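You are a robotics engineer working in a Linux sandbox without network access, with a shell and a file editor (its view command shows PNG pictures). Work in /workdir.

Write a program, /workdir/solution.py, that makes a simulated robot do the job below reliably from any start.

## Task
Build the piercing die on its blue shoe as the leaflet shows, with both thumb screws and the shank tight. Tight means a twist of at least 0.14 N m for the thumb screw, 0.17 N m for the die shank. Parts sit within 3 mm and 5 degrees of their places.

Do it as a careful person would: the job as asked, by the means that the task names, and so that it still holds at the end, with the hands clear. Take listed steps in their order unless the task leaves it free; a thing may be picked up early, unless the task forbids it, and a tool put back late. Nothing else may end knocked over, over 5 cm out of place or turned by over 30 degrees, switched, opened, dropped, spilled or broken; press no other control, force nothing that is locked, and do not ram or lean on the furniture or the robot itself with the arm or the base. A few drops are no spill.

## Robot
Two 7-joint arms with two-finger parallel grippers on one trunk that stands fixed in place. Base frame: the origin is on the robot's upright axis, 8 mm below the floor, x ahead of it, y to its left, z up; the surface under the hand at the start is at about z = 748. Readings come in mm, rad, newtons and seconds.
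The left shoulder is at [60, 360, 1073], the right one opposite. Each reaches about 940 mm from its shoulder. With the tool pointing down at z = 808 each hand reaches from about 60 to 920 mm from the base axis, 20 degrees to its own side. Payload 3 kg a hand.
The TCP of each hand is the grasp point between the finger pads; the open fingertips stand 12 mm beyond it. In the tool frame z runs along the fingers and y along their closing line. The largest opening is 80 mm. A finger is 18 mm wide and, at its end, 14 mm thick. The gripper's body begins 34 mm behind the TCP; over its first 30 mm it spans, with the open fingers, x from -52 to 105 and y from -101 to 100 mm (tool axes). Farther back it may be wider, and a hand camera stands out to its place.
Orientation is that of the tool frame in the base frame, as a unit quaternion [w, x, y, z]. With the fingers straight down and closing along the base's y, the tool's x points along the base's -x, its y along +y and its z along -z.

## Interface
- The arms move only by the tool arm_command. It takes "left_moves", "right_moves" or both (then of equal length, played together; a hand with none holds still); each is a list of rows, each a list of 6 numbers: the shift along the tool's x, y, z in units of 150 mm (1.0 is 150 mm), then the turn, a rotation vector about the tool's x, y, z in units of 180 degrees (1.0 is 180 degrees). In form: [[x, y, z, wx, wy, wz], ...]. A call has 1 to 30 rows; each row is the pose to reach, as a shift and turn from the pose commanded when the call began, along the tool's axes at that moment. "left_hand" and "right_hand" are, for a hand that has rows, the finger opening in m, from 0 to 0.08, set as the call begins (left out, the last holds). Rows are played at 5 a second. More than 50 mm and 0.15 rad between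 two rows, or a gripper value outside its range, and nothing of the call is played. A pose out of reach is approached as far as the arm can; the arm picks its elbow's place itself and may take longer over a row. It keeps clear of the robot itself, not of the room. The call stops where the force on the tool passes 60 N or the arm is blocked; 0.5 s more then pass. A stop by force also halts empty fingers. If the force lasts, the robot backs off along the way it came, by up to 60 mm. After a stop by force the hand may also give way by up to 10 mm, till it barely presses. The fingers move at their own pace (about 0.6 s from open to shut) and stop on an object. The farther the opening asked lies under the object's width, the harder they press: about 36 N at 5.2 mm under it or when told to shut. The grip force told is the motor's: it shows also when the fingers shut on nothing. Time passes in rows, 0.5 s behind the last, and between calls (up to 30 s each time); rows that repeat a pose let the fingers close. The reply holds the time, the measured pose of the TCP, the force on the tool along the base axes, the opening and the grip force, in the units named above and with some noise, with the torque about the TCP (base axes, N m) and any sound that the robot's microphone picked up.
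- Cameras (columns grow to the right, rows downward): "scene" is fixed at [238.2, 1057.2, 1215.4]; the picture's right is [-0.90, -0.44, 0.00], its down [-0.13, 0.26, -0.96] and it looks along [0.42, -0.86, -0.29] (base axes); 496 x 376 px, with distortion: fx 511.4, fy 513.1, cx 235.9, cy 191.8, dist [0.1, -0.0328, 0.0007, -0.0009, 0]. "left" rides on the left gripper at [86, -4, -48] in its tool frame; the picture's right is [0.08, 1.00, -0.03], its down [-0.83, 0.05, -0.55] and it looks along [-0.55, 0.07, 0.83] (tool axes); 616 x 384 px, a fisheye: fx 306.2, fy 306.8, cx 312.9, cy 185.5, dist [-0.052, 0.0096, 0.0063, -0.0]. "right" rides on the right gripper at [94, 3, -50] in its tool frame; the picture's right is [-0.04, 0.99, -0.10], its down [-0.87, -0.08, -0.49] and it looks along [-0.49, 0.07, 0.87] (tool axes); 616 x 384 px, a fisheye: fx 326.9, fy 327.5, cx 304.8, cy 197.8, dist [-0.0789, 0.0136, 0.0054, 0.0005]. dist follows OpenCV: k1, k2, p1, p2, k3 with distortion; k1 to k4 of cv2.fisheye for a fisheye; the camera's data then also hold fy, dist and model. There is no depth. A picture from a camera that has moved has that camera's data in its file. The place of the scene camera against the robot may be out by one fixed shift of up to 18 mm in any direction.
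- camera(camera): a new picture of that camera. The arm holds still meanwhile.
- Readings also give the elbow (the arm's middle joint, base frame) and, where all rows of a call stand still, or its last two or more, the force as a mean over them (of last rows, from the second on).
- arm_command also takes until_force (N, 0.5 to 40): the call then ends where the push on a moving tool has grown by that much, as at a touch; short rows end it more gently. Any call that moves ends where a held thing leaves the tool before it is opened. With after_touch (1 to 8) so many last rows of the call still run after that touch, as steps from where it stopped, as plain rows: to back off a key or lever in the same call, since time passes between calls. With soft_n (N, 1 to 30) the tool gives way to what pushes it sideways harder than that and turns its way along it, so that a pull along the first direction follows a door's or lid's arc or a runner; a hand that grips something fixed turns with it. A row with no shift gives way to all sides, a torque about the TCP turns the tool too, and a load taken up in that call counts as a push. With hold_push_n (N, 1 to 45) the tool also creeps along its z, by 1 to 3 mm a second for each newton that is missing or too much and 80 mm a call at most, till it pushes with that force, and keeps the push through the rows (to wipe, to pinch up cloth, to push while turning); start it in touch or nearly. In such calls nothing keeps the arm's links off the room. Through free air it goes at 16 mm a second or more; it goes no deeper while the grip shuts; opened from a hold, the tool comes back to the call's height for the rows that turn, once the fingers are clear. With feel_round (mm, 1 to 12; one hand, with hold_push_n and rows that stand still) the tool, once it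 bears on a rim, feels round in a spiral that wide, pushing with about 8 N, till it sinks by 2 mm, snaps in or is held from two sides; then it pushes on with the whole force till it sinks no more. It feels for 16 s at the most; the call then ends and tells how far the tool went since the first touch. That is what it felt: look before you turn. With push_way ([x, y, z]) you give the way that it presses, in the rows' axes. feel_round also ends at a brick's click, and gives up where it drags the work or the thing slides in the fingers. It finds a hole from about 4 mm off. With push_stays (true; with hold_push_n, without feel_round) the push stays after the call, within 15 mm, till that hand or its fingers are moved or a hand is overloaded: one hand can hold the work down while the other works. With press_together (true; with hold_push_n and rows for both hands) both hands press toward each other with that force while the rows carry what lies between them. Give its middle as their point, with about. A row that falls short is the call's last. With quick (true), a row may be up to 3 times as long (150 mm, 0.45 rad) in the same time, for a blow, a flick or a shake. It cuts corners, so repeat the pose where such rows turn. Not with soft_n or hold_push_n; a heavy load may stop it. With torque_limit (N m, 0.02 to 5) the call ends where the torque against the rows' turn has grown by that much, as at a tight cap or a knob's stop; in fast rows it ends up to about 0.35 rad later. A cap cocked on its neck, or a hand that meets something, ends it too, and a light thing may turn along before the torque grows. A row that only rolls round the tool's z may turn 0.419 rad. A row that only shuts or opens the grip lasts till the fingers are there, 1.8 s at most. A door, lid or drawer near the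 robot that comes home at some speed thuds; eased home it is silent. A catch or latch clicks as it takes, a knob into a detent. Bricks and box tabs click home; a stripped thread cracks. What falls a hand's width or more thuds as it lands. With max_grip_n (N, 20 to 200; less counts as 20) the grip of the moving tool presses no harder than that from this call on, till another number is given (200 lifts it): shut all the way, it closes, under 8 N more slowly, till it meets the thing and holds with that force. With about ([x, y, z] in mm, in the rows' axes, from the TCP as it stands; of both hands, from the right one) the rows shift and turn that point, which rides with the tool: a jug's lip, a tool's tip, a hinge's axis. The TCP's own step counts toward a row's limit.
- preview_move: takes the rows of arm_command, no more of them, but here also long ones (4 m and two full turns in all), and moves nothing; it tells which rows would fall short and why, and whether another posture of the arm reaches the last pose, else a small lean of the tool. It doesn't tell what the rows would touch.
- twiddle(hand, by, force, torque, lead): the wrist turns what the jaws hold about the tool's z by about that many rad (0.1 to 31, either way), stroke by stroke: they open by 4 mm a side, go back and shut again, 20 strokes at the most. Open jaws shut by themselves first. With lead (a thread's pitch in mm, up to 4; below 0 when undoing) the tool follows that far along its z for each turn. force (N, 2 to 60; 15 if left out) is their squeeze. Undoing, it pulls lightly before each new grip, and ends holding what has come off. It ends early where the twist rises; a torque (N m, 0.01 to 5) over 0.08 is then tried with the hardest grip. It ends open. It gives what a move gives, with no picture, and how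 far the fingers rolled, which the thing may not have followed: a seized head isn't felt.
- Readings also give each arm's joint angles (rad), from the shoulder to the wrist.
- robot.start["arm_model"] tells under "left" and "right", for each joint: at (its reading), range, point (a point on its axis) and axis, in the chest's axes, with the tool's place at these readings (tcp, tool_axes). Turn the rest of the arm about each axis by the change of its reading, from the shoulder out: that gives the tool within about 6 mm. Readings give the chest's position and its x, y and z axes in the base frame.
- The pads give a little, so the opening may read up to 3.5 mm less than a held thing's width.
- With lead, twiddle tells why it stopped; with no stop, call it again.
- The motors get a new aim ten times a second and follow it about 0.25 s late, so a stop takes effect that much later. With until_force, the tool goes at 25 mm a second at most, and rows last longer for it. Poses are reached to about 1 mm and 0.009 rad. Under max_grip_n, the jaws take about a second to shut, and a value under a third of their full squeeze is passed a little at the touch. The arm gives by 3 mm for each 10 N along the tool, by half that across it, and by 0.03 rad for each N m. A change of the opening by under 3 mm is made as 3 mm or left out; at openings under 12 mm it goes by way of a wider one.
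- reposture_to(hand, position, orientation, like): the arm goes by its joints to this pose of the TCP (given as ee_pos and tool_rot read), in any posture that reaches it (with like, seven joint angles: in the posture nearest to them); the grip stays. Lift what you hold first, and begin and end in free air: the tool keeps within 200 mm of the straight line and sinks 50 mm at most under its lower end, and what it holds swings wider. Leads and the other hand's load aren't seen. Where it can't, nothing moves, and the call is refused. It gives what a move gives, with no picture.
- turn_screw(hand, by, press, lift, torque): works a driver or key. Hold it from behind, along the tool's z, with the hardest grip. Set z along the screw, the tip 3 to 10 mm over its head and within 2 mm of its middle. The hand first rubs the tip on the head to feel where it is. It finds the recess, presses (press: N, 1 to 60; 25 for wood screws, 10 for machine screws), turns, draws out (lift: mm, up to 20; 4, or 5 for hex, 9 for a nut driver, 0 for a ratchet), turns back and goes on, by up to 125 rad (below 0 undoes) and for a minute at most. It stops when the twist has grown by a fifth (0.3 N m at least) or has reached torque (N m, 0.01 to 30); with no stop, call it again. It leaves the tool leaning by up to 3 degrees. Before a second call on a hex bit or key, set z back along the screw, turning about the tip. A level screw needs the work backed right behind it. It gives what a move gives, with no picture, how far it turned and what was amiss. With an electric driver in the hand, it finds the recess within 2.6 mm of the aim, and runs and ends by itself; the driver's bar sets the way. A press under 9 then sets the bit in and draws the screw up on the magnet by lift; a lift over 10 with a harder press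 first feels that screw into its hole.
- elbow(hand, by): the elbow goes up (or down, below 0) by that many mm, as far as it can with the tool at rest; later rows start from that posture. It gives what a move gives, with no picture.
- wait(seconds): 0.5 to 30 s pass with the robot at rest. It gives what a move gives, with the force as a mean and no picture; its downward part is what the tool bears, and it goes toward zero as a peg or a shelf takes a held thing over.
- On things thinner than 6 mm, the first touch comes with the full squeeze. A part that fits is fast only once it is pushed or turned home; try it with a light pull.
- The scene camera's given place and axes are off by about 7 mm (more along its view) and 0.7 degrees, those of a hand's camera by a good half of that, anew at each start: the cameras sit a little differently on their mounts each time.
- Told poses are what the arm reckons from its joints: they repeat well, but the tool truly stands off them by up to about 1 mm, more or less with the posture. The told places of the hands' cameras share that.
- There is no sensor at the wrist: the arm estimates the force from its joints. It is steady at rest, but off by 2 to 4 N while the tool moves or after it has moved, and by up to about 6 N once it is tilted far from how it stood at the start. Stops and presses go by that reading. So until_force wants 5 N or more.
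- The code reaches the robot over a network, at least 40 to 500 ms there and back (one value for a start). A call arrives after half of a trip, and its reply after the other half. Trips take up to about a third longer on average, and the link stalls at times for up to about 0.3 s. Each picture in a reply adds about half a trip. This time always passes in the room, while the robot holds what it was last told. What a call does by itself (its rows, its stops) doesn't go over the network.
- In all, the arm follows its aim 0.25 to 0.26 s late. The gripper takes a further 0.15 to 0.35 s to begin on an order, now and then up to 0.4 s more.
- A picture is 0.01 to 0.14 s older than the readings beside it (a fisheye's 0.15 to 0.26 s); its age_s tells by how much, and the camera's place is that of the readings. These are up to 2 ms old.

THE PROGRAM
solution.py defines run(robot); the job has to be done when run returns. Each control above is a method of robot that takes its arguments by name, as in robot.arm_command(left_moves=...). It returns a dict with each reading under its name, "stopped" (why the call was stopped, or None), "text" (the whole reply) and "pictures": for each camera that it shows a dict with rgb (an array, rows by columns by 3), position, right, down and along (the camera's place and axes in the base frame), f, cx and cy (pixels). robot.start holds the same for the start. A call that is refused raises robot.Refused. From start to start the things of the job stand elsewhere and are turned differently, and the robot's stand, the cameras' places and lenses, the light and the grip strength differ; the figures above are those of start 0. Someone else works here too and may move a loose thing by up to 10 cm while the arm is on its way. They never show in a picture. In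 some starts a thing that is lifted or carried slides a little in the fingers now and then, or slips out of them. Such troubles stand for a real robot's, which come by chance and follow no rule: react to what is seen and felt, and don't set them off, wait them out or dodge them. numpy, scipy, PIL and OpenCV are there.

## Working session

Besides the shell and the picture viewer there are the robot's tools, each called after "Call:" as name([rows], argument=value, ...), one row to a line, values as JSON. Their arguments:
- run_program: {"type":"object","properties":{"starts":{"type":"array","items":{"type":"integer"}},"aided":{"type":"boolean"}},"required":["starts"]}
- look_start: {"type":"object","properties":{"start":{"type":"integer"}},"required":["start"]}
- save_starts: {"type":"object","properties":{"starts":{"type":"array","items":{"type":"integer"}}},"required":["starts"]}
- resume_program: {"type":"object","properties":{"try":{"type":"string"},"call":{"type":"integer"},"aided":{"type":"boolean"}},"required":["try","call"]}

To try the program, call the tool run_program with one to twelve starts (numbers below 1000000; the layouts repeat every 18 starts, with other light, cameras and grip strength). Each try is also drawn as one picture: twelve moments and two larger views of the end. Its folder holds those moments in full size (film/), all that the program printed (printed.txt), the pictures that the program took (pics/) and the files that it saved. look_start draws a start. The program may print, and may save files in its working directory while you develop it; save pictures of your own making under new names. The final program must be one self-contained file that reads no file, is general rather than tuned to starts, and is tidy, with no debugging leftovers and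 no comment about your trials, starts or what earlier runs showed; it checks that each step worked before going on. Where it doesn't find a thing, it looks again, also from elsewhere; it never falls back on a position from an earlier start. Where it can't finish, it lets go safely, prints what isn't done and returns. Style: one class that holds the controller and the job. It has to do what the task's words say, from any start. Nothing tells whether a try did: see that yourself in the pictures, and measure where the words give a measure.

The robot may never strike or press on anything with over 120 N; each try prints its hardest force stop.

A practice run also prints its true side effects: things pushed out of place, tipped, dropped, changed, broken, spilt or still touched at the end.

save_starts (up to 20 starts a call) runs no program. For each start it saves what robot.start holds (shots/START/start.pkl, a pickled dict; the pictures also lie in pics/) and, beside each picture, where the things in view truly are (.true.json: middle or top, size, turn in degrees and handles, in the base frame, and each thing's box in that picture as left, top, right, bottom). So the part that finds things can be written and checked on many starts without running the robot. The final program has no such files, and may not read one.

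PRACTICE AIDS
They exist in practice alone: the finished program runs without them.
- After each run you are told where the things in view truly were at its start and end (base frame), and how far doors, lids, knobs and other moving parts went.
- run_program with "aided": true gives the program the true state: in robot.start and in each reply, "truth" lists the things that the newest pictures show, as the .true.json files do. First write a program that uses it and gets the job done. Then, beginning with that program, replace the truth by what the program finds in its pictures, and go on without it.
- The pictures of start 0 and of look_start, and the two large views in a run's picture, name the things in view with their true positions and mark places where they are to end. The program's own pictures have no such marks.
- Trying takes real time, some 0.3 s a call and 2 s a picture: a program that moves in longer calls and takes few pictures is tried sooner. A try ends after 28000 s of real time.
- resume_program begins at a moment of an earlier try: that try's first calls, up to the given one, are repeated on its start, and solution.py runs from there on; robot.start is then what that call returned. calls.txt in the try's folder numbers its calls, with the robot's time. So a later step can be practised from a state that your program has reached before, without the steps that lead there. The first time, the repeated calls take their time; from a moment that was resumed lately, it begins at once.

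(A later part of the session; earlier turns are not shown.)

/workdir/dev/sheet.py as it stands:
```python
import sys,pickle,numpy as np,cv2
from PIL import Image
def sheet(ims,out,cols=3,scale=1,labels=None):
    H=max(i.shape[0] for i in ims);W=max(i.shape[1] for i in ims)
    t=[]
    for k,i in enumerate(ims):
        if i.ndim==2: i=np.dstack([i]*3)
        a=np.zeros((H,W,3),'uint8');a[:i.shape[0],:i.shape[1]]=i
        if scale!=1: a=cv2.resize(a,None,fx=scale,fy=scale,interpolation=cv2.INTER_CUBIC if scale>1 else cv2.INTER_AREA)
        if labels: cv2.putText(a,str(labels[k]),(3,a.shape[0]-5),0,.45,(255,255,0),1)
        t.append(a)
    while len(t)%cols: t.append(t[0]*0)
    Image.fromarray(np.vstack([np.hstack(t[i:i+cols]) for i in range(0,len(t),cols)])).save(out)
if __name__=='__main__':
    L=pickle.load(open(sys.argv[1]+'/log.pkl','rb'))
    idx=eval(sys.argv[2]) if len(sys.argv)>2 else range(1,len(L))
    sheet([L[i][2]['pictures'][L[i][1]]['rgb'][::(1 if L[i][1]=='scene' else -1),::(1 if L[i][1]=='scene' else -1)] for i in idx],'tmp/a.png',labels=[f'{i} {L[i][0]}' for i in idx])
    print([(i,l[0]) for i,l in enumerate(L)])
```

```bash
cd /workdir/dev && cat p7*.py p8*.py
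```

```text
    # ------------------------------------------------------------------------ choosing a grip

    def fingertip_height(self, tools, gap):
        corners = lattice((-9, 9), (-gap / 2 - 14, gap / 2 + 14), (-7, FINGERTIP))
        return tools[..., 2, 3] + (tools[..., 2, :3] @ corners.T).min(-1)

    def is_handy(self, tools, gap, floor):
        """Whether the fingers close level, point down steeply enough and stay off a floor."""
        return ((np.abs(tools[..., 2, 1]) < 0.1) & (tools[..., 2, 2] < -0.58)
                & (self.fingertip_height(tools, gap) > floor + 1))

    def plan(self, part, start, goal, hands=HANDS):
        """The best hand and grip that serve both ends of a move; each end has a pose and a floor."""
        tools, costs, slants = grips(part.kind, self.scale)
        turns = symmetries(part.kind)
        width = grip_width(part.kind, self.scale)
        obstacles = self.obstacles([part])
        bodies = hand_points(width + PICK_OPENING), hand_points(width + RELEASE_OPENING)
        ends = np.array([end.pose @ turns @ tools[:, None] for end in (start, goal)])
        fits = np.array([self.is_handy(poses, width, end.floor) for end, poses in zip((start, goal), ends)])
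        usable = np.flatnonzero(fits.any(2).all(0))
        usable = usable[np.argsort(costs[usable])]
        chosen = [i for slant in set(slants[usable]) for i in usable[slants[usable] == slant][:GRIPS_PER_SLANT]]
        best = None
        for hand in hands if chosen else ():
            strains = np.where(fits[:, chosen], self.strain(hand, ends[:, chosen]), np.inf)

            def with_room(end, i):
                poses = ends[end, chosen[i]]
                return self.cheapest(strains[end, i], lambda j: self.crowding(hand, poses[j], bodies[end], obstacles))

            least = strains.min(2).sum(0)
            i, cost = self.cheapest(costs[chosen] + least, lambda i: with_room(0, i)[1] + with_room(1, i)[1] - least[i])
            if i is not None and (best is None or cost < best.cost):
                pick, place = (ends[end, chosen[i], with_room(end, i)[0]] for end in (0, 1))
                best = Record(hand=hand, pick=pick, place=place, cost=cost)
        return best

    # ------------------------------------------------------------------------ picking

    def landmarks(self, thing):
        """Points of a thing that a picture of it should show."""
        points = placed(thing.pose, np.vstack(solids(thing.kind, self.scale)))[::3]
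        return points[points[:, 2] > points[:, 2].max() - 30]

    def stereo(self, hand, points, like=None, heights=(100, 125, 155, 190)):
        first = self.look(hand, points, heights=heights, like=like)
        return [first, self.look(hand, points, heights=heights, like=like, beside=first)]

    def inspect(self, hand, part, like=None):
        """Measures a loose part from close by; it is taken for lost where it is not seen."""
        views = self.stereo(hand, self.landmarks(part), like)
        if not self.in_rack(part):
            part.last, part.pose = part.pose[:3, 3], None
            self.find_parts(views, plan_view(views, part.last[:2] - 110, part.last[:2] + 110, part.floor, 1.5), [part])
        if part.pose is None:
            raise Failure(f'the {part.kind} is no longer where it was')
        self.confirm(part, views, (3, 1.5, 0.7, 0.4))
        return views

    def in_rack(self, part):
        return part.pose[2, 2] > 0.9 and part.pose[2, 3] - SHAPES[part.kind].length * self.scale < part.floor - 8

    def confirm(self, part, views, windows):
        masks = [self.free_part(view, part.pose[2, 3], [part]) for view in views]
        result = self.fit_resting(views, part.kind, part.pose, part.floor - 1, windows, masks=masks)
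        self.note('confirm', part.kind, result.support, np.array(result.supports), result.pose[:3, 3], result.pose[:3, 3] - part.pose[:3, 3])
        part.pose = result.pose
        if result.support < 0.45 or result.supports[-1] < 0.35:
            part.last, part.pose = part.pose[:3, 3], None
            raise Failure(f'the {part.kind} is no longer where it was')

    def pick(self, part, goal, plan):
        """Takes a part with a grip that suits its goal and lifts it clear."""
        hand, width = plan.hand, grip_width(part.kind, self.scale)
        views = self.inspect(hand, part, plan.pick)
        plan = self.plan(part, part, goal, [hand])
        if plan is None:
            raise Failure(f'no grip serves the {part.kind} as it lies')
        part.grip = np.linalg.inv(plan.pick) @ part.pose
        self.note('plan', part.kind, hand, plan.cost, part.grip[:3, 3], plan.pick[:3, 2], plan.place[:3, 2])
        rise = self.landmarks(part)[:, 2].max() - self.fingertip_height(plan.pick, width)
        self.reach(hand, shifted(plan.pick, (rise + 25) * UP))
        self.confirm(part, views + [self.picture(hand)], (1.5, 0.7, 0.4))
        self.set_gap(hand, width + PICK_OPENING)
        for height, tolerance in ((rise + 3, 1), (0, 0.6)):
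            self.settle(hand, part.grip[:3, 3], part.pose[:3, 3] + height * UP, tolerance)
            if placed(self.tool(hand), part.grip[:3, 3])[2] > part.pose[2, 3] + height + 1.5:
                raise Failure(f'the fingers met something over the {part.kind}')
        part.grip[[0, 2], 3] = (np.linalg.inv(self.tool(hand)) @ part.pose)[[0, 2], 3]
        self.set_gap(hand, 0)
        self.note('grip', self.gap(hand), width, part.grip[:3, 3], self.force(hand))
        if not width - 4 < self.gap(hand) < width + 1:
            self.set_gap(hand, width + PICK_OPENING)
            raise Failure(f'the fingers did not get the {part.kind}')
        self.held[hand] = part
        self.shift(hand, 35 * UP, step=8)

    def release(self, hand, width):
        self.held[hand] = None
        self.set_gap(hand, width + RELEASE_OPENING)
        self.withdraw(hand)

    def withdraw(self, hand):
        """Rises until there is room for the open hand; an empty hand then opens."""
        body, obstacles = np.vstack([hand_points(40), hand_points(80), self.load_points(hand)]), self.obstacles()
        rises = (rise for rise in range(40, 160, 10)
                 if self.clearance(hand, shifted(self.tool(hand), rise * UP), body, obstacles) > 14)
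        self.shift(hand, next(rises, 160) * UP, step=15)
        if self.held[hand] is None:
            self.set_gap(hand, 80)

    def place_pose(self, hand, goal):
        """The best pose of the tool that puts the held part at a goal."""
        part = self.held[hand]
        tools = goal.pose @ symmetries(part.kind) @ np.linalg.inv(part.grip)
        gap = grip_width(part.kind, self.scale) + RELEASE_OPENING
        return self.choose_pose([hand], tools, gap, np.where(self.is_handy(tools, gap, goal.floor - 1.5), 0, np.inf))[1]

    def carry_over(self, hand, goal, height):
        for _ in range(4):
            if self.travel(hand, shifted(self.place_pose(hand, goal), height * UP)):
                return
        raise Failure(f'the {hand} arm does not get the {self.held[hand].kind} to its place')

    def measure_grip(self, hand, view):
        """Corrects how the held part sits in the fingers by a picture."""
        part = self.held[hand]
        result = fit([view], [np.ones_like(view.free)], part.kind, view.tool @ part.grip, self.scale, view.tool,
                     (0.3, 0.3, 0.5, 0.003, 0.005, 0.005, 0), (1.5, 0.7, 0.4))
        grip = np.linalg.inv(view.tool) @ result.pose
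        foot = -UP * SHAPES[part.kind].length * self.scale
        self.note('in hand', part.kind, result.support, len(result.edges[0].points), grip[:3, 3] - part.grip[:3, 3], np.degrees(rotvec(grip[:3, :3] @ part.grip[:3, :3].T)), 'foot', placed(grip, foot) - placed(part.grip, foot))
        return grip

    # ------------------------------------------------------------------------ making room

    def free_spots(self, part, keep_clear=(), tilts=None):
        """Places on the bench that have room for a part: the two handiest for each way it can rest."""
        shape, here, middle = SHAPES[part.kind], part.pose[:3, 3], self.shoe.pose[1, 3]
        grid = lattice(span(440, 830, 15), span(min(here[1], middle - 400), max(here[1], middle + 420), 15), [self.level])
        obstacles = np.array([*self.obstacles([part]), *keep_clear])
        to_tall = plan_distance(grid, obstacles[obstacles[:, 6] > self.level + 45]).min(1)
        strains = {hand: np.minimum(self.strain(hand, frame(DOWN, grid)), 3) for hand in HANDS}
        handy = strains[self.nearer_hand(here)] + norm(grid - here) / 400 - ramp(to_tall, 40, 140)
        spots = []
        for tilt in tilts or steady_tilts(part.kind):
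            for yaw in np.radians(range(0, 360, 45) if tilt else [0] if shape.round else range(0, 180, 45)):
                corners = placed(resting_pose(part.kind, tilt, self.scale, 0, 0, 0, yaw), np.vstack(solids(part.kind, self.scale)))
                points = grid[:, None] + corners[::3]
                room = np.minimum(plan_distance(points, obstacles).min(2), self.inland(points) - 15).min(1)
                costs = np.where(room > 12, handy + 2 * (1 - ramp(room, 12, 50)), np.inf)
                for i in {costs.argmin(), (costs + sum(strains.values())).argmin()} if room.max() > 12 else ():
                    spots.append(Record(pose=resting_pose(part.kind, tilt, self.scale, *grid[i], yaw), floor=self.level))
        return spots

    def stopover(self, part, goal, keep_clear=()):
        """The best place to put a part down on its way to a goal, with the plan that takes it there."""
        best = None
        for spot in self.free_spots(part, keep_clear):
            there = self.plan(part, part, spot)
            onward = there and self.plan(part, spot, goal or spot)
            if onward and (best is None or there.cost + onward.cost < best.cost):
                best = Record(spot=spot, plan=there, cost=there.cost + onward.cost, onward=onward.cost)
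        return best

    def set_down(self, hand, spot):
        part = self.held[hand]
        self.carry_over(hand, spot, 15)
        if not self.lower(hand, 23):
            raise Failure(f'the {part.kind} does not come to rest on the bench')
        part.pose, part.floor = spot.pose, spot.floor
        self.note('set down', part.kind, spot.pose[:3, 3], placed(self.tool(hand), part.grip[:3, 3]) - spot.pose[:3, 3])
        self.release(hand, grip_width(part.kind, self.scale))

    def put_aside(self, hand):
        """Puts down what a hand holds, in any way that its grip allows."""
        part = self.held[hand]
        for spot in self.free_spots(part) + self.free_spots(part, tilts=[0]):
            with suppress(Failure):
                if self.held[hand] is not None:
                    self.set_down(hand, spot)
        if self.held[hand] is not None:
            raise Failure(f'there is no place to put the {part.kind} down')

    def relay(self, part, stopover):
        self.pick(part, stopover.spot, stopover.plan)
        self.set_down(stopover.plan.hand, stopover.spot)

    def locate(self, hand, slab):
        """Finds a slab on the bench anew, near where it was."""
        for heights in ((150, 185, 220), (250, 290)):
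            if self.recognise(slab, self.stereo(hand, self.landmarks(slab), heights=heights)):
                return
        raise Failure(f'the {slab.kind} is not found')

    def recognise(self, slab, views):
        old = slab.pose
        plan = plan_view(views, old[:2, 3] - 230, old[:2, 3] + 230, self.level)
        yaws = heading(old[:3, 0]) + np.radians(np.arange(-44, 45, 2))
        for _, x, y, yaw in matches(plan, stencil(slab.kind, 0, self.scale)[:2], yaws, 2):
            self.carry_along(slab, resting_pose(slab.kind, 0, self.scale, x, y, self.level, yaw))
            if self.measure_slab(slab, views, (7, 4, 2, 1, 0.5)):
                self.note('located', slab.kind, slab.pose[:3, 3] - old[:3, 3], np.degrees(wrap(heading(slab.pose[:3, 0]) - heading(old[:3, 0]))))
                return True
        self.carry_along(slab, old)
        return self.measure_slab(slab, views, (7, 4, 2, 1, 0.5))

    def carry_along(self, slab, pose):
        """Gives a slab a new pose; what is joined to it moves with it."""
        die = [self.shoe, *(seat.part for seat in self.seats if seat.part)]
        rack = [self.block, *(part for part in self.loose_parts() if part.pose is not None and self.in_rack(part))]
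        motion = pose @ np.linalg.inv(slab.pose)
        for thing in next(group for group in (die, rack, [slab]) if any(slab is thing for thing in group)):
            thing.pose = motion @ thing.pose

    def drag(self, slab, target):
        """Slides a slab to a target with the fingertips pressed on its top."""
        length, width = SHAPES[slab.kind].size[:2] * self.scale
        gap, force = max(width - 40, 0), 32
        options = lattice(np.linspace(-0.5, 0.5, 5) * (length - width), np.radians(np.arange(0, 360, 10)),
                          np.radians(np.arange(-45, 46, 5)))
        rots = np.array([attitude(yaw, lean) for _, yaw, lean in options])
        tips = np.c_[-9 * np.sign(rots[:, 2, 0].round(6)), np.zeros(len(rots)), np.full(len(rots), FINGERTIP)]

        def touch_pose():
            spots = placed(slab.pose, options * (1, 0, 0) + 8 * UP)
            tools = frame(rots, spots - np.einsum('nij,nj->ni', rots, tips))
            return self.choose_pose(HANDS, tools, gap, np.abs(options) @ (0.012, 0, 1.5))

        self.locate(touch_pose()[0], slab)
        for _ in range(10):
            start = slab.pose[:3, 3]
            way = (target - start) * (1, 1, 0)
            if norm(way) < 8:
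                return
            way = unit(way) * min(norm(way) + 3, 90)
            hand, tool = touch_pose()
            self.note('drag', hand, tool[:3, 3], tool[:3, 2], way, force)
            self.reach(hand, shifted(tool, 12 * UP))
            self.set_gap(hand, gap)
            self.lower(hand, 25)
            self.press(hand, force, [self.aim[hand]] * 5 + self.route(hand, [shifted(self.aim[hand], way)], 4))
            self.withdraw(hand)
            self.locate(hand, slab)
            if norm(slab.pose[:2, 3] - start[:2]) < 0.7 * norm(way):
                force = min(force + 13, 45)
        raise Failure(f'the {slab.kind} does not slide')

    def remoteness(self, points):
        """For each hand, a cost of working at points; it grows with the lean that they call for."""
        distance = np.array([norm(points[..., :2] - self.shoulder[hand][:2]) for hand in HANDS])
        return (np.maximum(distance - 755, 0) / 35) ** 2

    def choose_site(self):
        """The shift of the shoe that brings the work within reach with the least ado."""
        shifts = lattice(np.arange(-240, 41, 10), np.arange(-200, 201, 10))
        outline = placed(self.shoe.pose, rim(*SHAPES['shoe'].size[:2] * self.scale / 2, 20))
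        swept = (outline + np.linspace(0.1, 1, 10)[:, None, None, None] * shifts[:, None]).transpose(1, 0, 2, 3)

        def is_near(thing, margin):
            rows = prisms(thing.kind, thing.pose, self.scale)[:4]
            return plan_distance(swept, rows).min((1, 2, 3)) < min(margin, plan_distance(outline, rows).min() - 3)

        costs = norm(shifts) / 40 + 100 * (is_near(self.block, 35) | is_near(self.leaflet, 60))
        costs += 100 * (self.inland(swept).min((1, 2)) < 30)
        for part in self.loose_parts():
            places = [(*seat.place, 0) for seat in self.seats if seat.kind == part.kind]
            seats = placed(self.shoe.pose, np.array(places) * self.scale) + shifts[:, None]
            at_seats, at_part = self.remoteness(seats), self.remoteness(part.pose[:3, 3])
            at_part = np.where(at_part > 7, 100, at_part)[:, None] * (at_part > at_part.min())[:, None]
            direct = (at_seats.max(2) * (1 if SHAPES[part.kind].round else 3) + at_part).min(0)
            costs += np.minimum(direct, 15 if self.in_rack(part) else 4) + 2.5 * is_near(part, 18)
            costs += 100 * (at_seats.min(0).max(1) > 0.6) * (part.kind not in ('post', 'spring'))
            if part.kind == 'screw':
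                for post in self.loose_parts('post'):
                    costs += 10 * (1 - ramp(norm((seats - post.pose[:3, 3])[..., :2]).min(1), 120, 140))
        best = costs.argmin()
        self.note('site', shifts[best], costs[best], self.shoe.pose[:3, 3] + shifts[best])
        return shifts[best], [part for part in self.loose_parts() if is_near(part, 18)[best]]

    def bring_shoe_near(self):
        """Clears a way for the shoe and slides it to where the hands can work on it."""
        shift, in_the_way = self.choose_site()
        lane = [row[:5] + (20, row[6]) for share in np.linspace(0, 1, 6)
                for row in prisms('shoe', shifted(self.shoe.pose, share * shift), self.scale)]
        for part in sorted(in_the_way, key=lambda part: -part.pose[2, 3]):
            stopover = self.stopover(part, None, lane)
            if stopover is None:
                raise Failure(f'the {part.kind} cannot be put aside')
            self.relay(part, stopover)
        if norm(shift):
            self.drag(self.shoe, self.shoe.pose[:3, 3] + shift)

    def shove(self, axis, way):
        """Pushes the shoe on one of its sides, about along way in its own axes; gives the hand."""
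        half = SHAPES['shoe'].size[:2] * self.scale / 2
        normal = np.sign(way[axis]) * np.eye(3)[axis]
        length = min(abs(way[axis]) + 2, 60)
        step = self.shoe.pose[:3, :3] @ (length * normal + np.clip(way * (normal == 0), -0.2 * length, 0.2 * length))
        outline = placed(self.shoe.pose, rim(*half, 10))
        fixtures = [row for thing in (self.block, self.leaflet) for row in prisms(thing.kind, thing.pose, self.scale)]
        if plan_distance(outline + step, fixtures).min() < 6:
            raise Failure('the way of the shoe is barred')
        contact = placed(self.shoe.pose, -(half[axis] + 6) * normal - 7 * UP)
        ahead = self.shoe.pose[:3, :3] @ normal
        leans = np.radians(np.arange(0, 41, 5))
        tools = frame(np.array([attitude(heading(ahead), lean) for lean in leans]), contact) @ frame(pos=(9, 0, -FINGERTIP))
        gap = min(2 * half[1 - axis] - 42, 80)
        hand, tool = self.choose_pose(HANDS, np.vstack([tools, tools @ frame(spin(np.pi))]), gap, np.tile(leans, 2), step)
        self.note('shove', hand, axis, way, tool[:3, 3], tool[:3, 2], tool[:3, 0])
        self.reach(hand, shifted(tool, 35 * UP))
        self.set_gap(hand, gap)
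        if not self.lower(hand, 35):
            self.move(hand, shifted(tool, 6 * ahead), shifted(tool, 6 * ahead + step), step=4, until_force=40)
            self.note('shoved', self.force(hand))
            self.shift(hand, -10 * ahead)
        self.withdraw(hand)
        return hand

    def put_shoe_back(self, home):
        """Pushes the finished die back to where the shoe stood."""
        hand = self.nearer_hand(self.shoe.pose[:3, 3])
        for _ in range(12):
            self.locate(hand, self.shoe)
            way = placed(np.linalg.inv(self.shoe.pose), home[:3, 3]) * (1, 1, 0)
            for axis in np.flatnonzero(np.abs(way[:2]) > (12 + 0.15 * abs(way[1]), 12)) if norm(way) > 25 else ():
                with suppress(Failure):
                    hand = self.shove(axis, way)
                    break
            else:
                break
        self.note('BACK', way, np.degrees(wrap(heading(self.shoe.pose[:3, 0]) - heading(home[:3, 0]))))
        if norm(way) > 45:
            raise Failure('the shoe is not back in its place')
```

```bash
cd /workdir/dev && cat p9*.py debug.py t_job.py lib.py; cat ../build.sh ../lg; cat ../tmp/ed.py
```

```text
    # ------------------------------------------------------------------------ fitting parts

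    def base_of(self, seat):
        return next(thing for thing in self.things if thing.kind == seat.base)

    def seat_pose(self, seat, above=0.):
        return self.base_of(seat).pose @ frame(pos=np.r_[seat.place, seat.top + above] * self.scale)

    def goal_of(self, seat):
        return Record(pose=self.seat_pose(seat, seat.short), floor=self.base_of(seat).pose[2, 3])

    def view_slab(self, hand, slab, like):
        """Looks at a slab of the die and measures it; gives the pictures."""
        for _ in range(2):
            holes = placed(slab.pose, SHAPES[slab.kind].holes * (1.1, 1.1, 0))
            views = self.stereo(hand, holes, like, (110, 140, 175, 210, 250))
            if self.measure_slab(slab, views):
                return views
            self.locate(hand, self.shoe)
        raise Failure(f'the {slab.kind} is not seen in its place')

    def measure_slab(self, slab, views, windows=(4, 2, 1, 0.5)):
        """Measures a slab that is about where it is thought to be; False where it is not seen."""
        masks = [self.free_part(view, slab.pose[2, 3]) for view in views]
        sag = self.level + SHAPES['shoe'].length * self.scale - self.shoe.pose[2, 3]
        result = self.fit_resting(views, slab.kind, shifted(slab.pose, sag * UP), 0, windows, masks=masks)
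        self.note('slab', slab.kind, result.support, result.pose[:3, 3], result.pose[:3, 3] - slab.pose[:3, 3], np.degrees(heading(result.pose[:3, 1])))
        if result.support > 0.62:
            self.carry_along(slab, result.pose)
        return result.support > 0.62

    def work_in(self, hand, seat):
        """Works the held part into or over its seat; gives how far it stays above, if it entered."""
        part, base = self.held[hand], self.base_of(seat)
        length = SHAPES[part.kind].length * self.scale
        entry = (seat.meet - seat.top) * self.scale + length
        views = self.view_slab(hand, base, self.place_pose(hand, self.goal_of(seat)))
        self.carry_over(hand, self.goal_of(seat), entry + 20 - seat.short)
        view = self.picture(hand)
        self.measure_slab(base, views + [view], (2, 1, 0.5))
        self.measure_grip(hand, view)
        foot, home = placed(part.grip, -length * UP), self.seat_pose(seat)[:3, 3] - length * UP

        def left_over():
            return placed(self.tool(hand), foot)[2] - home[2]

        self.settle(hand, foot, home + (entry + 3) * UP)
        self.lower(hand, left_over() + 4)
        self.note('touch', part.kind, 'left', left_over(), 'of', entry, placed(self.tool(hand), foot) - home, self.force(hand))
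        for force in (12, 20, 30):
            if left_over() > seat.short + force / 10:
                self.wring(hand, force, foot, (0.26, 0.16, 0.06) if SHAPES[part.kind].round else (0.015,))
                self.note('wrung', force, placed(self.tool(hand), foot) - home, self.force(hand))
            if left_over() > entry - 3 and force < 30:
                self.press(hand, force, feel_round=force / 6)
                self.note('felt', placed(self.tool(hand), foot) - home, self.force(hand))
            if entry - 3 > left_over() > seat.short + 12:
                self.lower(hand, left_over())
        if left_over() < min(entry - 4, seat.short + 8):
            self.carry_along(base, shifted(base.pose, (placed(self.tool(hand), foot) - home) * (1, 1, 0)))
            return left_over()
        self.withdraw(hand)
        return None

    def insert(self, hand, seat):
        part = self.held[hand]
        for _ in range(2):
            seat.proud = self.work_in(hand, seat)
            if seat.proud is not None:
                part.seat, seat.part, part.pose = seat, part, self.seat_pose(seat)
                self.release(hand, grip_width(part.kind, self.scale))
                return self.check_seat(hand, seat)
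        raise Failure(f'the {part.kind} does not find its seat')

    def upright_pose(self, point, gap):
        tools = frame(np.array([attitude(yaw) for yaw in np.radians(np.arange(0, 360, 10))]), point)
        return self.choose_pose(HANDS, tools, gap)

    def press_home(self, seat):
        """Presses a part down with the closed fingertips and feels that it sits at its height."""
        tip, top = FINGERTIP * UP, self.seat_pose(seat)[:3, 3]
        hand, tool = self.upright_pose(top + (FINGERTIP + 3) * UP, 0)
        self.reach(hand, shifted(tool, 25 * UP))
        self.set_gap(hand, 0)
        self.lower(hand, 30)
        for force in (15, 30, 45):
            self.press(hand, force)
            proud = placed(self.tool(hand), tip)[2] - top[2]
            self.note('pressed', force, proud, self.force(hand))
            if proud < 1.5:
                break
        self.withdraw(hand)
        if proud > 2.5:
            raise Failure(f'the {seat.kind} stands {proud:.0f} mm proud')

    def turn_head(self, seat, **options):
        """Centres the fingers on a screw's head and turns it; True where the twist rose."""
        part, width = seat.part, grip_width(seat.kind, self.scale)
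        hand, tool = self.upright_pose(part.pose[:3, 3] + 4 * UP, width + 10)
        self.view_slab(hand, self.base_of(seat), tool)
        self.reach(hand, frame(tool[:3, :3], part.pose[:3, 3] + 35 * UP))
        self.set_gap(hand, width + 10)
        self.settle(hand, np.zeros(3), part.pose[:3, 3] + 4 * UP)
        self.reading = self.robot.twiddle(hand=hand, lead=THREAD_PITCH * self.scale, **options)
        self.aim[hand], rose = self.tool(hand), 'twist' in (self.reading['stopped'] or '')
        self.note('tw', options, self.tool(hand)[:3, 3] - part.pose[:3, 3], self.reading['stopped'], self.reading['fingers rolled'], self.reading['strokes'], self.spy_on(hand, seat))
        self.withdraw(hand)
        return rose

    def tighten(self, seat):
        """Runs a screw down, then tightens it by short turns, which cannot swing the shoe round."""
        for _ in range(6):
            if self.turn_head(seat, by=31) and self.turn_head(seat, by=0.8, torque=TIGHT[seat.kind]):
                return
        raise Failure(f'the {seat.kind} does not get tight')

    def check_seat(self, hand, seat):
        part = seat.part
        view = self.picture(hand)
        mask = self.free_part(view, part.pose[2, 3], [part])
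        result = self.fit_resting([view], part.kind, part.pose, self.base_of(seat).pose[2, 3] - 1, (3, 1.5, 0.7), masks=[mask])
        self.note('SEATED', part.kind, result.support, result.pose[:3, 3] - part.pose[:3, 3], [(t['name'], round(t['foot_top_z'][1] - part.pose[2, 3], 1)) for t in self.robot.truth or [] if norm(np.array(t['centre'][:2]) - part.pose[:2, 3]) < 4 and part.kind in t['name']])

    # ------------------------------------------------------------------------ the job

    def fill(self, seat):
        """Brings the handiest part of the right kind to a seat, by way of the bench if need be."""
        goal = self.goal_of(seat)
        for relays in range(3):
            options = [(self.plan(part, part, goal), part) for part in self.loose_parts(seat.kind)]
            plan, part = min(options, key=lambda option: option[0].cost if option[0] else np.inf)
            stopover = None
            if plan is None or (plan.cost > 3.5 and not relays and not self.in_rack(part)):
                stopover = self.stopover(part, goal)
                self.note('relay?', part.kind, plan and plan.cost, stopover and (stopover.cost, stopover.onward))
            if stopover and (plan is None or stopover.onward < plan.cost - 1):
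                self.relay(part, stopover)
            elif plan:
                self.pick(part, goal, plan)
                return self.insert(plan.hand, seat)
            else:
                break
        raise Failure(f'no grip brings the {seat.kind} to its seat')

    def complete(self, seat):
        if seat.part is None:
            self.fill(seat)
        if seat.kind in TIGHT:
            self.tighten(seat)
        elif seat.proud > 1.2 and seat.kind != 'spring':
            self.press_home(seat)

    def find_lost(self):
        """Searches for the parts whose place is not known: where they were last, then everywhere."""
        for part, heights in product(self.lost_parts(), ((170, 200), (240, 280))):
            if part.pose is None and part.last is not None:
                self.search_at(part.last, heights)
        for aside in (70, -70, 0):
            if self.lost_parts():
                self.search_bench(self.overview(aside))
        if self.lost_parts():
            raise Failure(f'the {self.lost_parts()[0].kind} is not found')

    def let_go(self):
        """Gets the hands clear of the work and empty."""
        for hand in HANDS:
            if hand not in self.parked:
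                self.withdraw(hand)
            if self.held[hand] is not None:
                self.put_aside(hand)

    def attempt(self, step, *arguments, tries=5):
        """Does a step; after a failure it clears the hands, finds what got lost and starts over."""
        for tried in range(tries):
            try:
                if tried:
                    self.let_go()
                if self.bench is not None:
                    self.find_lost()
                return step(*arguments)
            except (Failure, self.robot.Refused) as failure:
                self.note('FAILURE', failure)
                if tried == tries - 1:
                    raise

    def run(self):
        done = 0
        try:
            self.attempt(self.survey, tries=2)
            self.checkpoint('survey')
            home = self.shoe.pose
            self.attempt(self.bring_shoe_near)
            for seat in self.seats[:LAST]:
                self.checkpoint(seat.kind)
                self.attempt(self.complete, seat)
                done += 1
            self.attempt(self.put_shoe_back, home, tries=2)
        except (Failure, self.robot.Refused) as failure:
            print(f'Stopped: {failure}. Not done:', ', '.join(seat.kind for seat in self.seats[done:]) or 'putting the die back')
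            with suppress(Failure, self.robot.Refused):
                self.let_go()
        with suppress(Failure):
            for hand in HANDS:
                self.park(hand)

# ======== debug harness (not in the final file)
import pickle, time, traceback
np.set_printoptions(precision=2, suppress=True, linewidth=200)
_LOG = open('log.txt', 'w'); _T0 = time.time()
def _fmt(a):
    if isinstance(a, (float, np.floating)): return f'{a:.3f}'
    return str(a)
def _note(self, *a):
    print(f'[{self.robot.n} t{self.reading["time"]:.0f} r{time.time()-_T0:.0f}]', *map(_fmt, a), file=_LOG, flush=True)
DieBuilder.note = _note
class Spy:
    def __init__(s, robot):
        s.r = robot; s.start = robot.start; s.Refused = robot.Refused; s.n = 0; s.truth = robot.start.get('truth')
        s.f = open('trace.txt', 'w')
    def __getattr__(s, name):
        def call(**kw):
            r = getattr(s.r, name)(**kw); s.n += 1
            if 'truth' in r: s.truth = r['truth']
            if isinstance(s.truth, dict): s.truth = s.truth.get('things')
            h = kw.get('hand') or ('left' if 'left_moves' in kw else 'right')
            o = {k: (len(v) if k.endswith('moves') else v) for k, v in kw.items()}
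            extra = [l for l in r['text'].split('\n') if l.split(':')[0] not in s.start and 'joints allow' not in l and 'mean force' not in l and 'so far' not in l]
            st = '' if name in ('camera', 'preview_move') else f"t{r['time']} {r[h+'_ee_pos']} F{r[h+'_contact_force']} M{r[h+'_moment']} gap {r[h+'_finger_gap']} {r[h+'_gripper_force']} q7 {r[h+'_joint angles'][6]}"
            print(s.n, name, o, st, ' | '.join(e[:230] for e in extra), file=s.f, flush=True)
            return r
        return call
_picture = DieBuilder.picture
def _pic(self, hand):
    v = _picture(self, hand); v.n = self.robot.n
    import os; os.makedirs('v', exist_ok=True)
    state = {k: x for k, x in vars(self).items() if k not in ('robot', 'latest')}
    d = {k: x for k, x in vars(v).items() if k not in ('free', 'shades', 'colours')}
    d['rgb'] = cv2.imencode('.png', v.rgb)[1]
    pickle.dump((d, state, self.robot.truth), open(f'v/{v.n:04d}.pkl', 'wb'))
    return v
DieBuilder.picture = _pic

def _checkpoint(self, name):
    import os; os.makedirs('c', exist_ok=True)
    state = {k: x for k, x in vars(self).items() if k not in ('robot', 'latest')}
    pickle.dump((self.robot.n, state), open(f'c/{self.robot.n:04d}.pkl', 'wb'))
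    self.note('CHECKPOINT', name)
DieBuilder.checkpoint = _checkpoint
def _restore(robot, blob):
    import base64, zlib
    n, state = pickle.loads(zlib.decompress(base64.b64decode(blob)))
    b = DieBuilder.__new__(DieBuilder); vars(b).update(state)
    b.robot = Spy(robot); b.robot.n = n; b.robot.start = state['reading']; b.latest = {}
    for h in HANDS: b.picture(h)
    return b
RESUME = None

def _spy_on(self, hand, seat):
    self.picture(hand)
    return [(t['name'][:5], t['centre'], round(t['foot_top_z'][1] - seat.part.pose[2, 3], 1), t['yaw']) for t in self.robot.truth or [] if (seat.kind in t['name'] and norm(np.array(t['centre'][:2]) - seat.part.pose[:2, 3]) < 15) or seat.base in t['name']]
DieBuilder.spy_on = _spy_on
def run(robot):
    b = DieBuilder(Spy(robot))
    try:
        b.run()
    except Exception:
        b.note(traceback.format_exc())
LAST = 99
import sys, glob, pickle, os, json
import numpy as np, cv2
from types import SimpleNamespace as Record
np.set_printoptions(precision=2, suppress=True, linewidth=200)
src = ''.join(open(f).read() for f in sorted(glob.glob('/workdir/dev/p[1-9]*.py')))
exec(src, globals())
sys.path.insert(0, '/workdir/dev')
from sheet import sheet
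def load(path, correction=None):
    d, state, truth = pickle.load(open(path, 'rb'))
    v = Record(**d); v.rgb = cv2.imdecode(v.rgb, 1)
    if correction is not None: v.camera = calibrated(v, correction[v.hand]) if correction[v.hand] is not None else v.told
    elif state['correction'][v.hand] is None: v.camera = v.told
    v.shades, v.grain = shades(v.rgb)
    v.free = free_of_hand(v, v.gap); v.colours = colours(v); v.state = state; v.truth = truth
    return v
def load_run(d, final=True):
    files = sorted(glob.glob(d + '/v/*.pkl'))
    st = pickle.load(open(files[-1], 'rb'))[1]
    return [load(f, st['correction'] if final else None) for f in files], Record(**st)
def ortho(v, pose, hx, hy, res=0.4):
    xs = np.arange(-hx, hx, res); ys = np.arange(hy, -hy, -res)
    g = np.stack(list(np.meshgrid(xs, ys)) + [np.zeros((len(ys), len(xs)))], -1)
    return sample(v.rgb, project(v, g @ pose[:3, :3].T + pose[:3, 3]))
NAMES = {'dowel pin': 'dowel', 'guide post': 'post', 'die plate': 'die plate', 'die button': 'button', 'stripper plate': 'stripper',
         'lift spring': 'spring', 'punch plate': 'punch plate', 'headed punch': 'punch', 'top plate': 'top plate', 'stop pin': 'stop pin', 'thumb screw': 'screw', 'die shank': 'shank'}
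import collections; NAMES = collections.defaultdict(lambda: 'other', NAMES)
def truths(views):
    out = {}
    for v in views:
        t = v.truth
        if isinstance(t, dict): t = t.get('things', t)
        for x in t or []:
            out[(x['name'], tuple(np.round(np.array(x['centre'][:2]) / 6)))] = x
    res = []
    for x in out.values():
        if not any(y['name'] == x['name'] and norm(np.array(y['centre']) - x['centre']) < 4 for y in res): res.append(x)
    return res
def crop(v, kind, pose, scale, size=250, draw=True, margin=1.15, edges=None):
    shape = SHAPES[kind]
    eye = placed(np.linalg.inv(pose), v.camera[:3, 3]) / scale
    pts = (turned_outline(shape, eye) if shape.round else slab_outline(shape))[0]
    px = project(v, placed(pose, pts * scale))
    c = (px.max(0) + px.min(0)) / 2; z = size / (max(np.ptp(px, axis=0)) * margin + 12)
    M = np.array([[z, 0, size / 2 - z * c[0]], [0, z, size / 2 - z * c[1]]])
    rgb = (255 * (v.rgb / 255.) ** 0.7 * (0.75 + 0.25 * v.free[..., None])).astype('uint8')
    im = cv2.warpAffine(rgb, M, (size, size), flags=cv2.INTER_CUBIC)
    if draw:
        for p in px * z + M[:, 2]: cv2.circle(im, tuple((p * 16).round().astype(int)), 12, (255, 0, 255), -1, cv2.LINE_AA, 4)
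    if edges is not None:
        for p in edges.pixels * z + M[:, 2]: cv2.circle(im, tuple((p * 16).round().astype(int)), 10, (0, 255, 255), -1, cv2.LINE_AA, 4)
    return im
def closes(d):
    out = {}
    for l in open(d + '/log.txt'):
        if ' close ' in l:
            n, i = map(int, l.split()[-2:]); out.setdefault(i, []).append(load(f'{d}/v/{n:04d}.pkl'))
    return out
def restore(d, n=None, verbose=False):
    files = sorted(glob.glob(f'{d}/c/*.pkl'))
    n, state = pickle.load(open(files[0] if n is None else f'{d}/c/{n:04d}.pkl', 'rb'))
    b = DieBuilder.__new__(DieBuilder); vars(b).update(state); b.note = print if verbose else (lambda *a: None)
    b.latest = {}
    for f in sorted(glob.glob(d + '/v/*.pkl'))[:5:4]:
        v = load(f, b.correction); b.latest[v.hand] = v
    return b
def hand_truth(d):
    """per held picture: truth centre minus believed centre (tool axes), truth tilt minus believed tilt"""
    out = []
    for f in sorted(glob.glob(d + '/v/*.pkl')):
        v, st, T = pickle.load(open(f, 'rb')); part = st['held'][v['hand']]
        if part is None or not T: continue
        pose = v['tool'] @ part.grip; c = placed(pose, (0, 0, -SHAPES[part.kind].length * st['scale'] / 2))
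        t = min(T, key=lambda t: norm(t['centre'] - c))
        if norm(t['centre'] - c) < 25: out.append((v['n'], part.kind, (t['centre'] - c) @ v['tool'][:3, :3], t['tilt'] - np.degrees(np.arccos(pose[2, 2].clip(-1, 1)))))
    return out
#!/bin/sh
# usage: build.sh test_file [run_dir call]
cd /workdir && cat dev/p[1-9]*.py dev/debug.py dev/$1 > solution.py
if [ -n "$2" ]; then python -c "
import base64,zlib,sys
print('RESUME =',base64.b64encode(zlib.compress(open('runs/$2/c/%04d.pkl'%$3,'rb').read())))" >> solution.py; fi
python -m py_compile solution.py && wc -l solution.py
#!/bin/sh
# lg [n] : tail of the logs of the newest run(s)
cd /workdir; date; p=$(ls runs | tail -1 | cut -d_ -f1)
for d in runs/${p}_*; do echo "== $d"; grep -v " cand \| fixture\| found \|~~~\|\^^^${2:+\\|$2}" $d/log.txt | sed 's/ r[0-9]*\]/]/; s/  */ /g; s/np.float64//g' | cut -c1-230 | tail -${1:-60}; done
def sub(p,a,b):
    import glob
    p=glob.glob(f'/workdir/dev/{p}*.py')[0] if '/' not in p else p
    s=open(p).read(); assert s.count(a)==1,(p,a,s.count(a)); open(p,'w').write(s.replace(a,b))
def put(name,text,after=None):
    """replaces (or adds after another) a function or method; empty text removes it"""
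    import glob,re
    for p in sorted(glob.glob('/workdir/dev/p[1-9]*.py')):
        L=open(p).read().split('\n')
        for i,l in enumerate(L):
            m=re.match(r'( *)def '+(after or name)+r'\(',l)
            if m and len(m[1])==(4 if re.search(r'p[4-9]',p) and '(self' in l else 0):
                j=i+1
                while j<len(L) and (not L[j].strip() or len(L[j])-len(L[j].lstrip())>len(m[1])): j+=1
                while not L[j-1].strip(): j-=1
                new=text.strip('\n').split('\n') if text else []
                if after: L[j:j]=['']*(1 if m[1] else 2)+new
                elif new: L[i:j]=new
                else: L[i-(1 if m[1] else 2):j]=[]
                open(p,'w').write('\n'.join(L)); return
    raise KeyError(name)
```

```bash
cd /workdir/dev && cat p5*.py p6*.py
```

```text
    # ------------------------------------------------------------------------ looking

    def free_part(self, view, height=None, without=()):
        """The mask of a view less what the hand holds and what stands higher than height."""
        mask = view.free.copy()
        part = self.held[view.hand]
        if part is not None and not any(part is other for other in without):
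            for solid in solids(part.kind, self.scale):
                blank_out(mask, project(view, placed(view.tool @ part.grip, solid)), 8)
        for x, y, yaw, half_x, half_y, rounding, top in self.obstacles(without) if height else ():
            if top > height + 2 and half_x < LEAFLET_HALF_WIDTH:
                ring = (rim(half_x, half_y, 30)[:, None] + circle(rounding, 8)).reshape(-1, 3)
                corners = np.vstack([placed(frame(spin(yaw), (x, y, z)), ring) for z in (height, top)])
                ahead = unit(corners - view.camera[:3, 3]) @ view.camera[:3, 2] > 0.3
                if ahead.any():
                    blank_out(mask, project(view, corners[ahead]), 2)
        return mask

    def viewpoint(self, hand, points, heights=(125, 160, 200), unlike=(), like=None, beside=None, room=14):
        """A pose from which the hand's camera sees points well, and otherwise than the views unlike."""
        view = self.latest[hand]
        mount = np.linalg.inv(view.tool) @ view.camera
        blind = free_of_hand(view, self.gap(hand))
        sample_view = Record(**{**vars(view), 'free': blind})
        free = cv2.erode(self.free_part(sample_view), np.ones((15, 15)), borderValue=0)
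        middle = points.mean(0)
        offsets = np.vstack([circle(r, n, z) for r, n in ((0, 1), (45, 6), (90, 10), (140, 12), (210, 12))
                             for z in heights])
        like = self.aim[hand] if like is None else like
        rots = np.array([attitude(yaw, lean) for lean in np.radians([-30, -15, 0, 15])
                         for yaw in heading(-like[:3, 0]) + np.radians(np.arange(0, 360, 20))])
        tools = frame(rots[:, None], middle + offsets - (rots @ mount[:3, 3])[:, None]).reshape(-1, 4, 4)
        tools = tools[np.isfinite(self.strain(hand, tools))]
        cameras = tools @ mount
        rays = (points - cameras[:, None, :3, 3]) @ cameras[:, :3, :3]
        hidden = 1 - sample(free, to_pixels(view, rays)).mean(1)
        sight, bearing = cameras[:, :3, 3] - middle, unit(rays.mean(1))
        costs = (0.5 * self.strain(hand, tools) + 8 * hidden + norm(sight) / 150 + 3 * (1 - unit(sight)[:, 2])
                 + 0.5 * (1 - bearing[:, 2]) + 0.5 * norm(tools[:, :3, 2] - like[:3, 2])
                 + (0.15 if unlike else 0.5) * np.abs(self.twist(hand, tools) - self.twist(hand, like)))
        if unlike:
            costs -= 1.5 * np.min([0.7 * norm(tools[:, :3, 0] - old.tool[:3, 0])
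                                   + norm(tools[:, :3, 2] - old.tool[:3, 2])
                                   + norm(unit(sight) - unit(old.camera[:3, 3] - middle))
                                   + norm(bearing - unit(placed(np.linalg.inv(old.camera), middle)))
                                   for old in unlike], axis=0)
        if beside is not None:
            costs += 4 * np.maximum(0.65 - norm(unit(sight) - unit(beside.camera[:3, 3] - middle)), 0)
        obstacles = self.obstacles()
        body = np.vstack([hand_points(self.gap(hand)), self.load_points(hand)])

        def surcharge(i):
            if (self.clearance(hand, tools[i], body, obstacles) < room
                    or placed(tools[i], body)[:, 2].min() < self.safe_height()):
                return np.inf
            lines = points[:, None] + (cameras[i, :3, 3] - points)[:, None] * np.linspace(0.08, 0.8, 16)[:, None]
            blocked = (plan_distance(lines, obstacles) < 1) & (lines[..., 2, None] < obstacles[:, 6])
            return 2 * blocked.any((1, 2)).mean()

        best, _ = self.cheapest(costs, surcharge)
        if best is None:
            raise Failure(f'the {hand} camera cannot be brought over {middle.round()}')
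        return tools[best]

    def look(self, hand, points, **wishes):
        for _ in range(3):
            if self.travel(hand, self.viewpoint(hand, points, **wishes)):
                break
        return self.picture(hand)

    # ------------------------------------------------------------------------ survey

    def overview(self, aside=0.):
        """Eight pictures of the bench from high above."""
        views = []
        for hand in HANDS:
            self.set_gap(hand, 80)
            for x, y in ((560, 390), (670, 370), (670, 80), (560, 100)):
                place = (x, (y + aside) * SIDE[hand], self.level + 280)
                self.travel(hand, frame(attitude(0, -0.1), place))
                views.append(self.picture(hand))
        return views

    def find_fixtures(self, views, levels):
        """Finds the bench, the leaflet, the shoe and the block, trying some levels of the bench."""
        def search(plan, kind, half_turn):
            yaws = np.radians(np.arange(-half_turn, half_turn, 3) - 90)
            return (matches(plan, stencil(kind, 0, self.scale), yaws, 1) or [(0, 0, 0, 0)])[0]

        plans = [plan_view(views, *WORK_AREA, level, 2.5) for level in levels]
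        plan = max(plans, key=lambda plan: search(plan, 'shoe', 90)[0])
        self.level = plan.grid[0, 0, 2]
        green = cv2.morphologyEx(np.uint8(plan.layer('bench', (0,)) > 0.7), cv2.MORPH_OPEN, np.ones((7, 7)))
        patches = cv2.connectedComponents(green)[1]
        largest = np.bincount(patches.ravel(), green.ravel()).argmax()
        self.bench = cv2.convexHull(np.float32(plan.grid[patches == largest][:, :2]))[:, 0]
        for thing, half_turn in ((self.leaflet, 45), (self.shoe, 90), (self.block, 180)):
            score, x, y, yaw = search(plan, thing.kind, half_turn)
            self.note('fixture', thing.kind, score, x, y, np.degrees(yaw).round(), self.level)
            if not score:
                raise Failure(f'the {thing.kind} is not found')
            thing.pose = frame(spin(yaw), (x, y, self.level))
            if thing is not self.leaflet:
                thing.pose = resting_pose(thing.kind, 0, self.scale, x, y, self.level, yaw)

    def inland(self, points):
        """How far points lie inside the edge of the bench."""
        inward = unit(np.roll(self.bench, -1, 0) - self.bench)[:, ::-1] * (-1, 1)
        return (points[..., :2] @ inward.T - np.sum(self.bench * inward, 1)).min(-1)

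    def best_views(self, views, pose, count=3):
        def merit(view):
            ray = view.camera[:3, 3] - pose[:3, 3]
            free = sample(view.free, project(view, pose[:3, 3] + circle(25, 8))[None]).mean()
            return free ** 2 * ray[2] / norm(ray) ** 2

        return sorted(views, key=merit)[-count:]

    def fit_resting(self, views, kind, pose, floor=0., windows=(4, 2, 1), rise=0.7, masks=None):
        return fit(views, masks or [view.free for view in views], kind, pose, self.scale, frame(pos=pose[:3, 3]),
                   (3, 3, rise, 0, 0, 0.06, 0), windows, floor)

    def find_rack_parts(self, views):
        """The posts, dowels and punches in the block; the punches are the darker pins."""
        def pose_in(slot, kind):
            return self.block.pose @ frame(pos=np.r_[slot, SHAPES[kind].length - SLOT_DEPTH] * self.scale)

        def brightness(slot):
            pose = pose_in(slot, 'punch')
            points = placed(pose, np.vstack([circle(3, 6, z) for z in (-1, -4, -10)]))
            return np.mean([sample(view.colours['light'], project(view, points)[None])
                            for view in self.best_views(views, pose, 2)])

        self.block.pose = self.fit_resting(self.best_views(views, self.block.pose), 'block', self.block.pose).pose
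        pins = sorted(PIN_SLOTS, key=brightness)
        self.note('pins', np.array([brightness(slot) for slot in pins]))
        for kind, slots in (('post', POST_SLOTS), ('punch', pins[:2]), ('dowel', pins[2:])):
            for part, slot in zip(self.loose_parts(kind), slots):
                part.pose, part.floor = pose_in(slot, kind), self.block.pose[2, 3]

    def loose_parts(self, *kinds):
        return [part for part in self.parts if part.seat is None and (not kinds or part.kind in kinds)]

    def lost_parts(self):
        return [part for part in self.parts if part.pose is None]

    def candidates(self, views, plan, kind, count, ground):
        """Poses in which a part may rest on the free places of a plan, each with its merit."""
        floor, found = plan.grid[0, 0, 2], []
        allowed = self.inland(plan.grid) > 3
        for prism in self.obstacles():
            allowed &= prism[6] < floor + 2 or plan_distance(plan.grid, [prism])[..., 0] > 3
        for tilt in resting_tilts(kind):
            yaws = range(0, 180, 3) if not SHAPES[kind].round else range(0, 360, 6) if tilt == np.pi / 2 else [0]
            for score, x, y, yaw in matches(plan, stencil(kind, tilt, self.scale, ground), np.radians(yaws), count, allowed):
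                pose = resting_pose(kind, tilt, self.scale, x, y, floor, yaw)
                best = self.best_views(views, pose, 2)
                result = self.fit_resting(best, kind, pose)
                alone = max(surrounded(view, kind, result.pose, self.scale, ground) for view in best)
                merit = score ** 0.3 * alone * ramp(result.support, 0.25, 1) * (1 - tilt / 10)
                found.append(Record(merit=merit, kind=kind, pose=result.pose, floor=floor))
                self.note('cand', kind, round(tilt), score, result.support, x, y, alone, merit)
        return found

    def find_parts(self, views, plan, parts, ground='bench', spare=1, sure=0.25):
        """Searches a plan for those parts whose place is not known; gives the doubtful candidates."""
        doubtful = []
        for kinds in SEARCH_ORDER:
            missing = [part for part in parts if part.kind in kinds and part.pose is None]
            found = [candidate for kind in {part.kind for part in missing}
                     for candidate in self.candidates(views, plan, kind, len(missing) + spare, ground)]
            for candidate in sorted(found, key=lambda candidate: -candidate.merit):
                waiting = [part for part in missing if part.kind == candidate.kind and part.pose is None]
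                if candidate.merit < sure:
                    doubtful.append(candidate)
                elif waiting and self.is_vacant(candidate):
                    waiting[0].pose, waiting[0].floor = candidate.pose, candidate.floor
                    self.note('found', candidate.kind, candidate.merit, candidate.pose[:3, 3], candidate.pose[2, 2].round())
        return sorted(doubtful, key=lambda candidate: -candidate.merit)

    def is_vacant(self, candidate):
        middle = placed(candidate.pose, np.outer((0.2, 0.5), -UP) * SHAPES[candidate.kind].length)
        obstacles = self.obstacles()
        return plan_distance(middle, obstacles[obstacles[:, 6] > candidate.floor + 2]).min() > 3

    def nearer_hand(self, point):
        return min(HANDS, key=lambda hand: norm(self.shoulder[hand] - point))

    def search_at(self, point, heights):
        """Looks for the lost parts round a point: on the bench, on the block and on the shoe."""
        views = self.stereo(self.nearer_hand(point), circle(35, 8) + (*point[:2], self.level + 15), heights=heights)
        for floor, ground in ((self.level, 'bench'), (self.block.pose[2, 3], 'wood'), (self.shoe.pose[2, 3], 'blue')):
            self.find_parts(views, plan_view(views, point[:2] - 170, point[:2] + 170, floor, 1.5), self.parts, ground)

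    def search_bench(self, views):
        """Finds the lost parts in pictures of the whole bench, with a close look where in doubt."""
        doubtful = self.find_parts(views, plan_view(views, *WORK_AREA, self.level), self.parts, spare=3, sure=0.33)
        visited = [np.zeros(3)]
        for candidate in doubtful:
            wanted = any(part.kind == candidate.kind for part in self.lost_parts()) and self.is_vacant(candidate)
            if wanted and len(visited) < 9 and norm(np.array(visited) - candidate.pose[:3, 3]).min() > 50:
                visited.append(candidate.pose[:3, 3])
                self.note('visit', candidate.kind, candidate.merit, visited[-1])
                self.search_at(visited[-1], (140, 170, 200))

    def calibrate(self, hand):
        """Looks at the shoe from several sides to learn the camera's mount, the scale and the level."""
        views, sightings = [], []
        points = np.c_[SHAPES['shoe'].holes[:, :2] * 1.15, np.zeros(7)]
        while len(views) < 9 and len(sightings) < 6:
            view = self.look(hand, placed(self.shoe.pose, points), heights=(170, 200, 235), unlike=views, room=25)
            views.append(view)
            result = fit([view], [view.free], 'shoe', self.shoe.pose, self.scale, self.shoe.pose,
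                         (8, 8, 0, 0.01, 0.01, 0.05, 0.05), windows=(9, 5, 3, 2, 1, 0.5))
            if result.support > 0.6:
                sightings += result.edges
                self.correction[hand], self.shoe.pose, self.scale = adjust_camera(sightings, self.shoe.pose, self.scale)
        if len(sightings) < 4:
            raise Failure('the shoe is not seen clearly')
        self.level = self.shoe.pose[2, 3] - SHAPES['shoe'].length * self.scale
        self.note('calibrated', hand, self.correction[hand][:3], np.degrees(self.correction[hand][3:]), self.shoe.pose[:3, 3], np.degrees(heading(self.shoe.pose[:3, 1])), self.scale, self.level)
        return views

    def survey(self):
        def label_brightness(pose):
            points = placed(pose, LABEL * self.scale)
            return sum(sample(view.colours['light'], project(view, points)[None]).mean()
                       for view in self.best_views(views, pose))

        views = self.overview()
        self.find_fixtures(views, self.level + np.array([-12, -2, 8]))
        for hand in HANDS[::-1]:
            self.calibrate(hand)
        for view in views:
            view.camera = calibrated(view, self.correction[view.hand])
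        measured = self.shoe.pose
        self.find_fixtures(views, [self.level])
        self.shoe.pose = max((measured @ turn for turn in symmetries('shoe')), key=label_brightness)
        self.find_rack_parts(views)
        self.search_bench(views)
```

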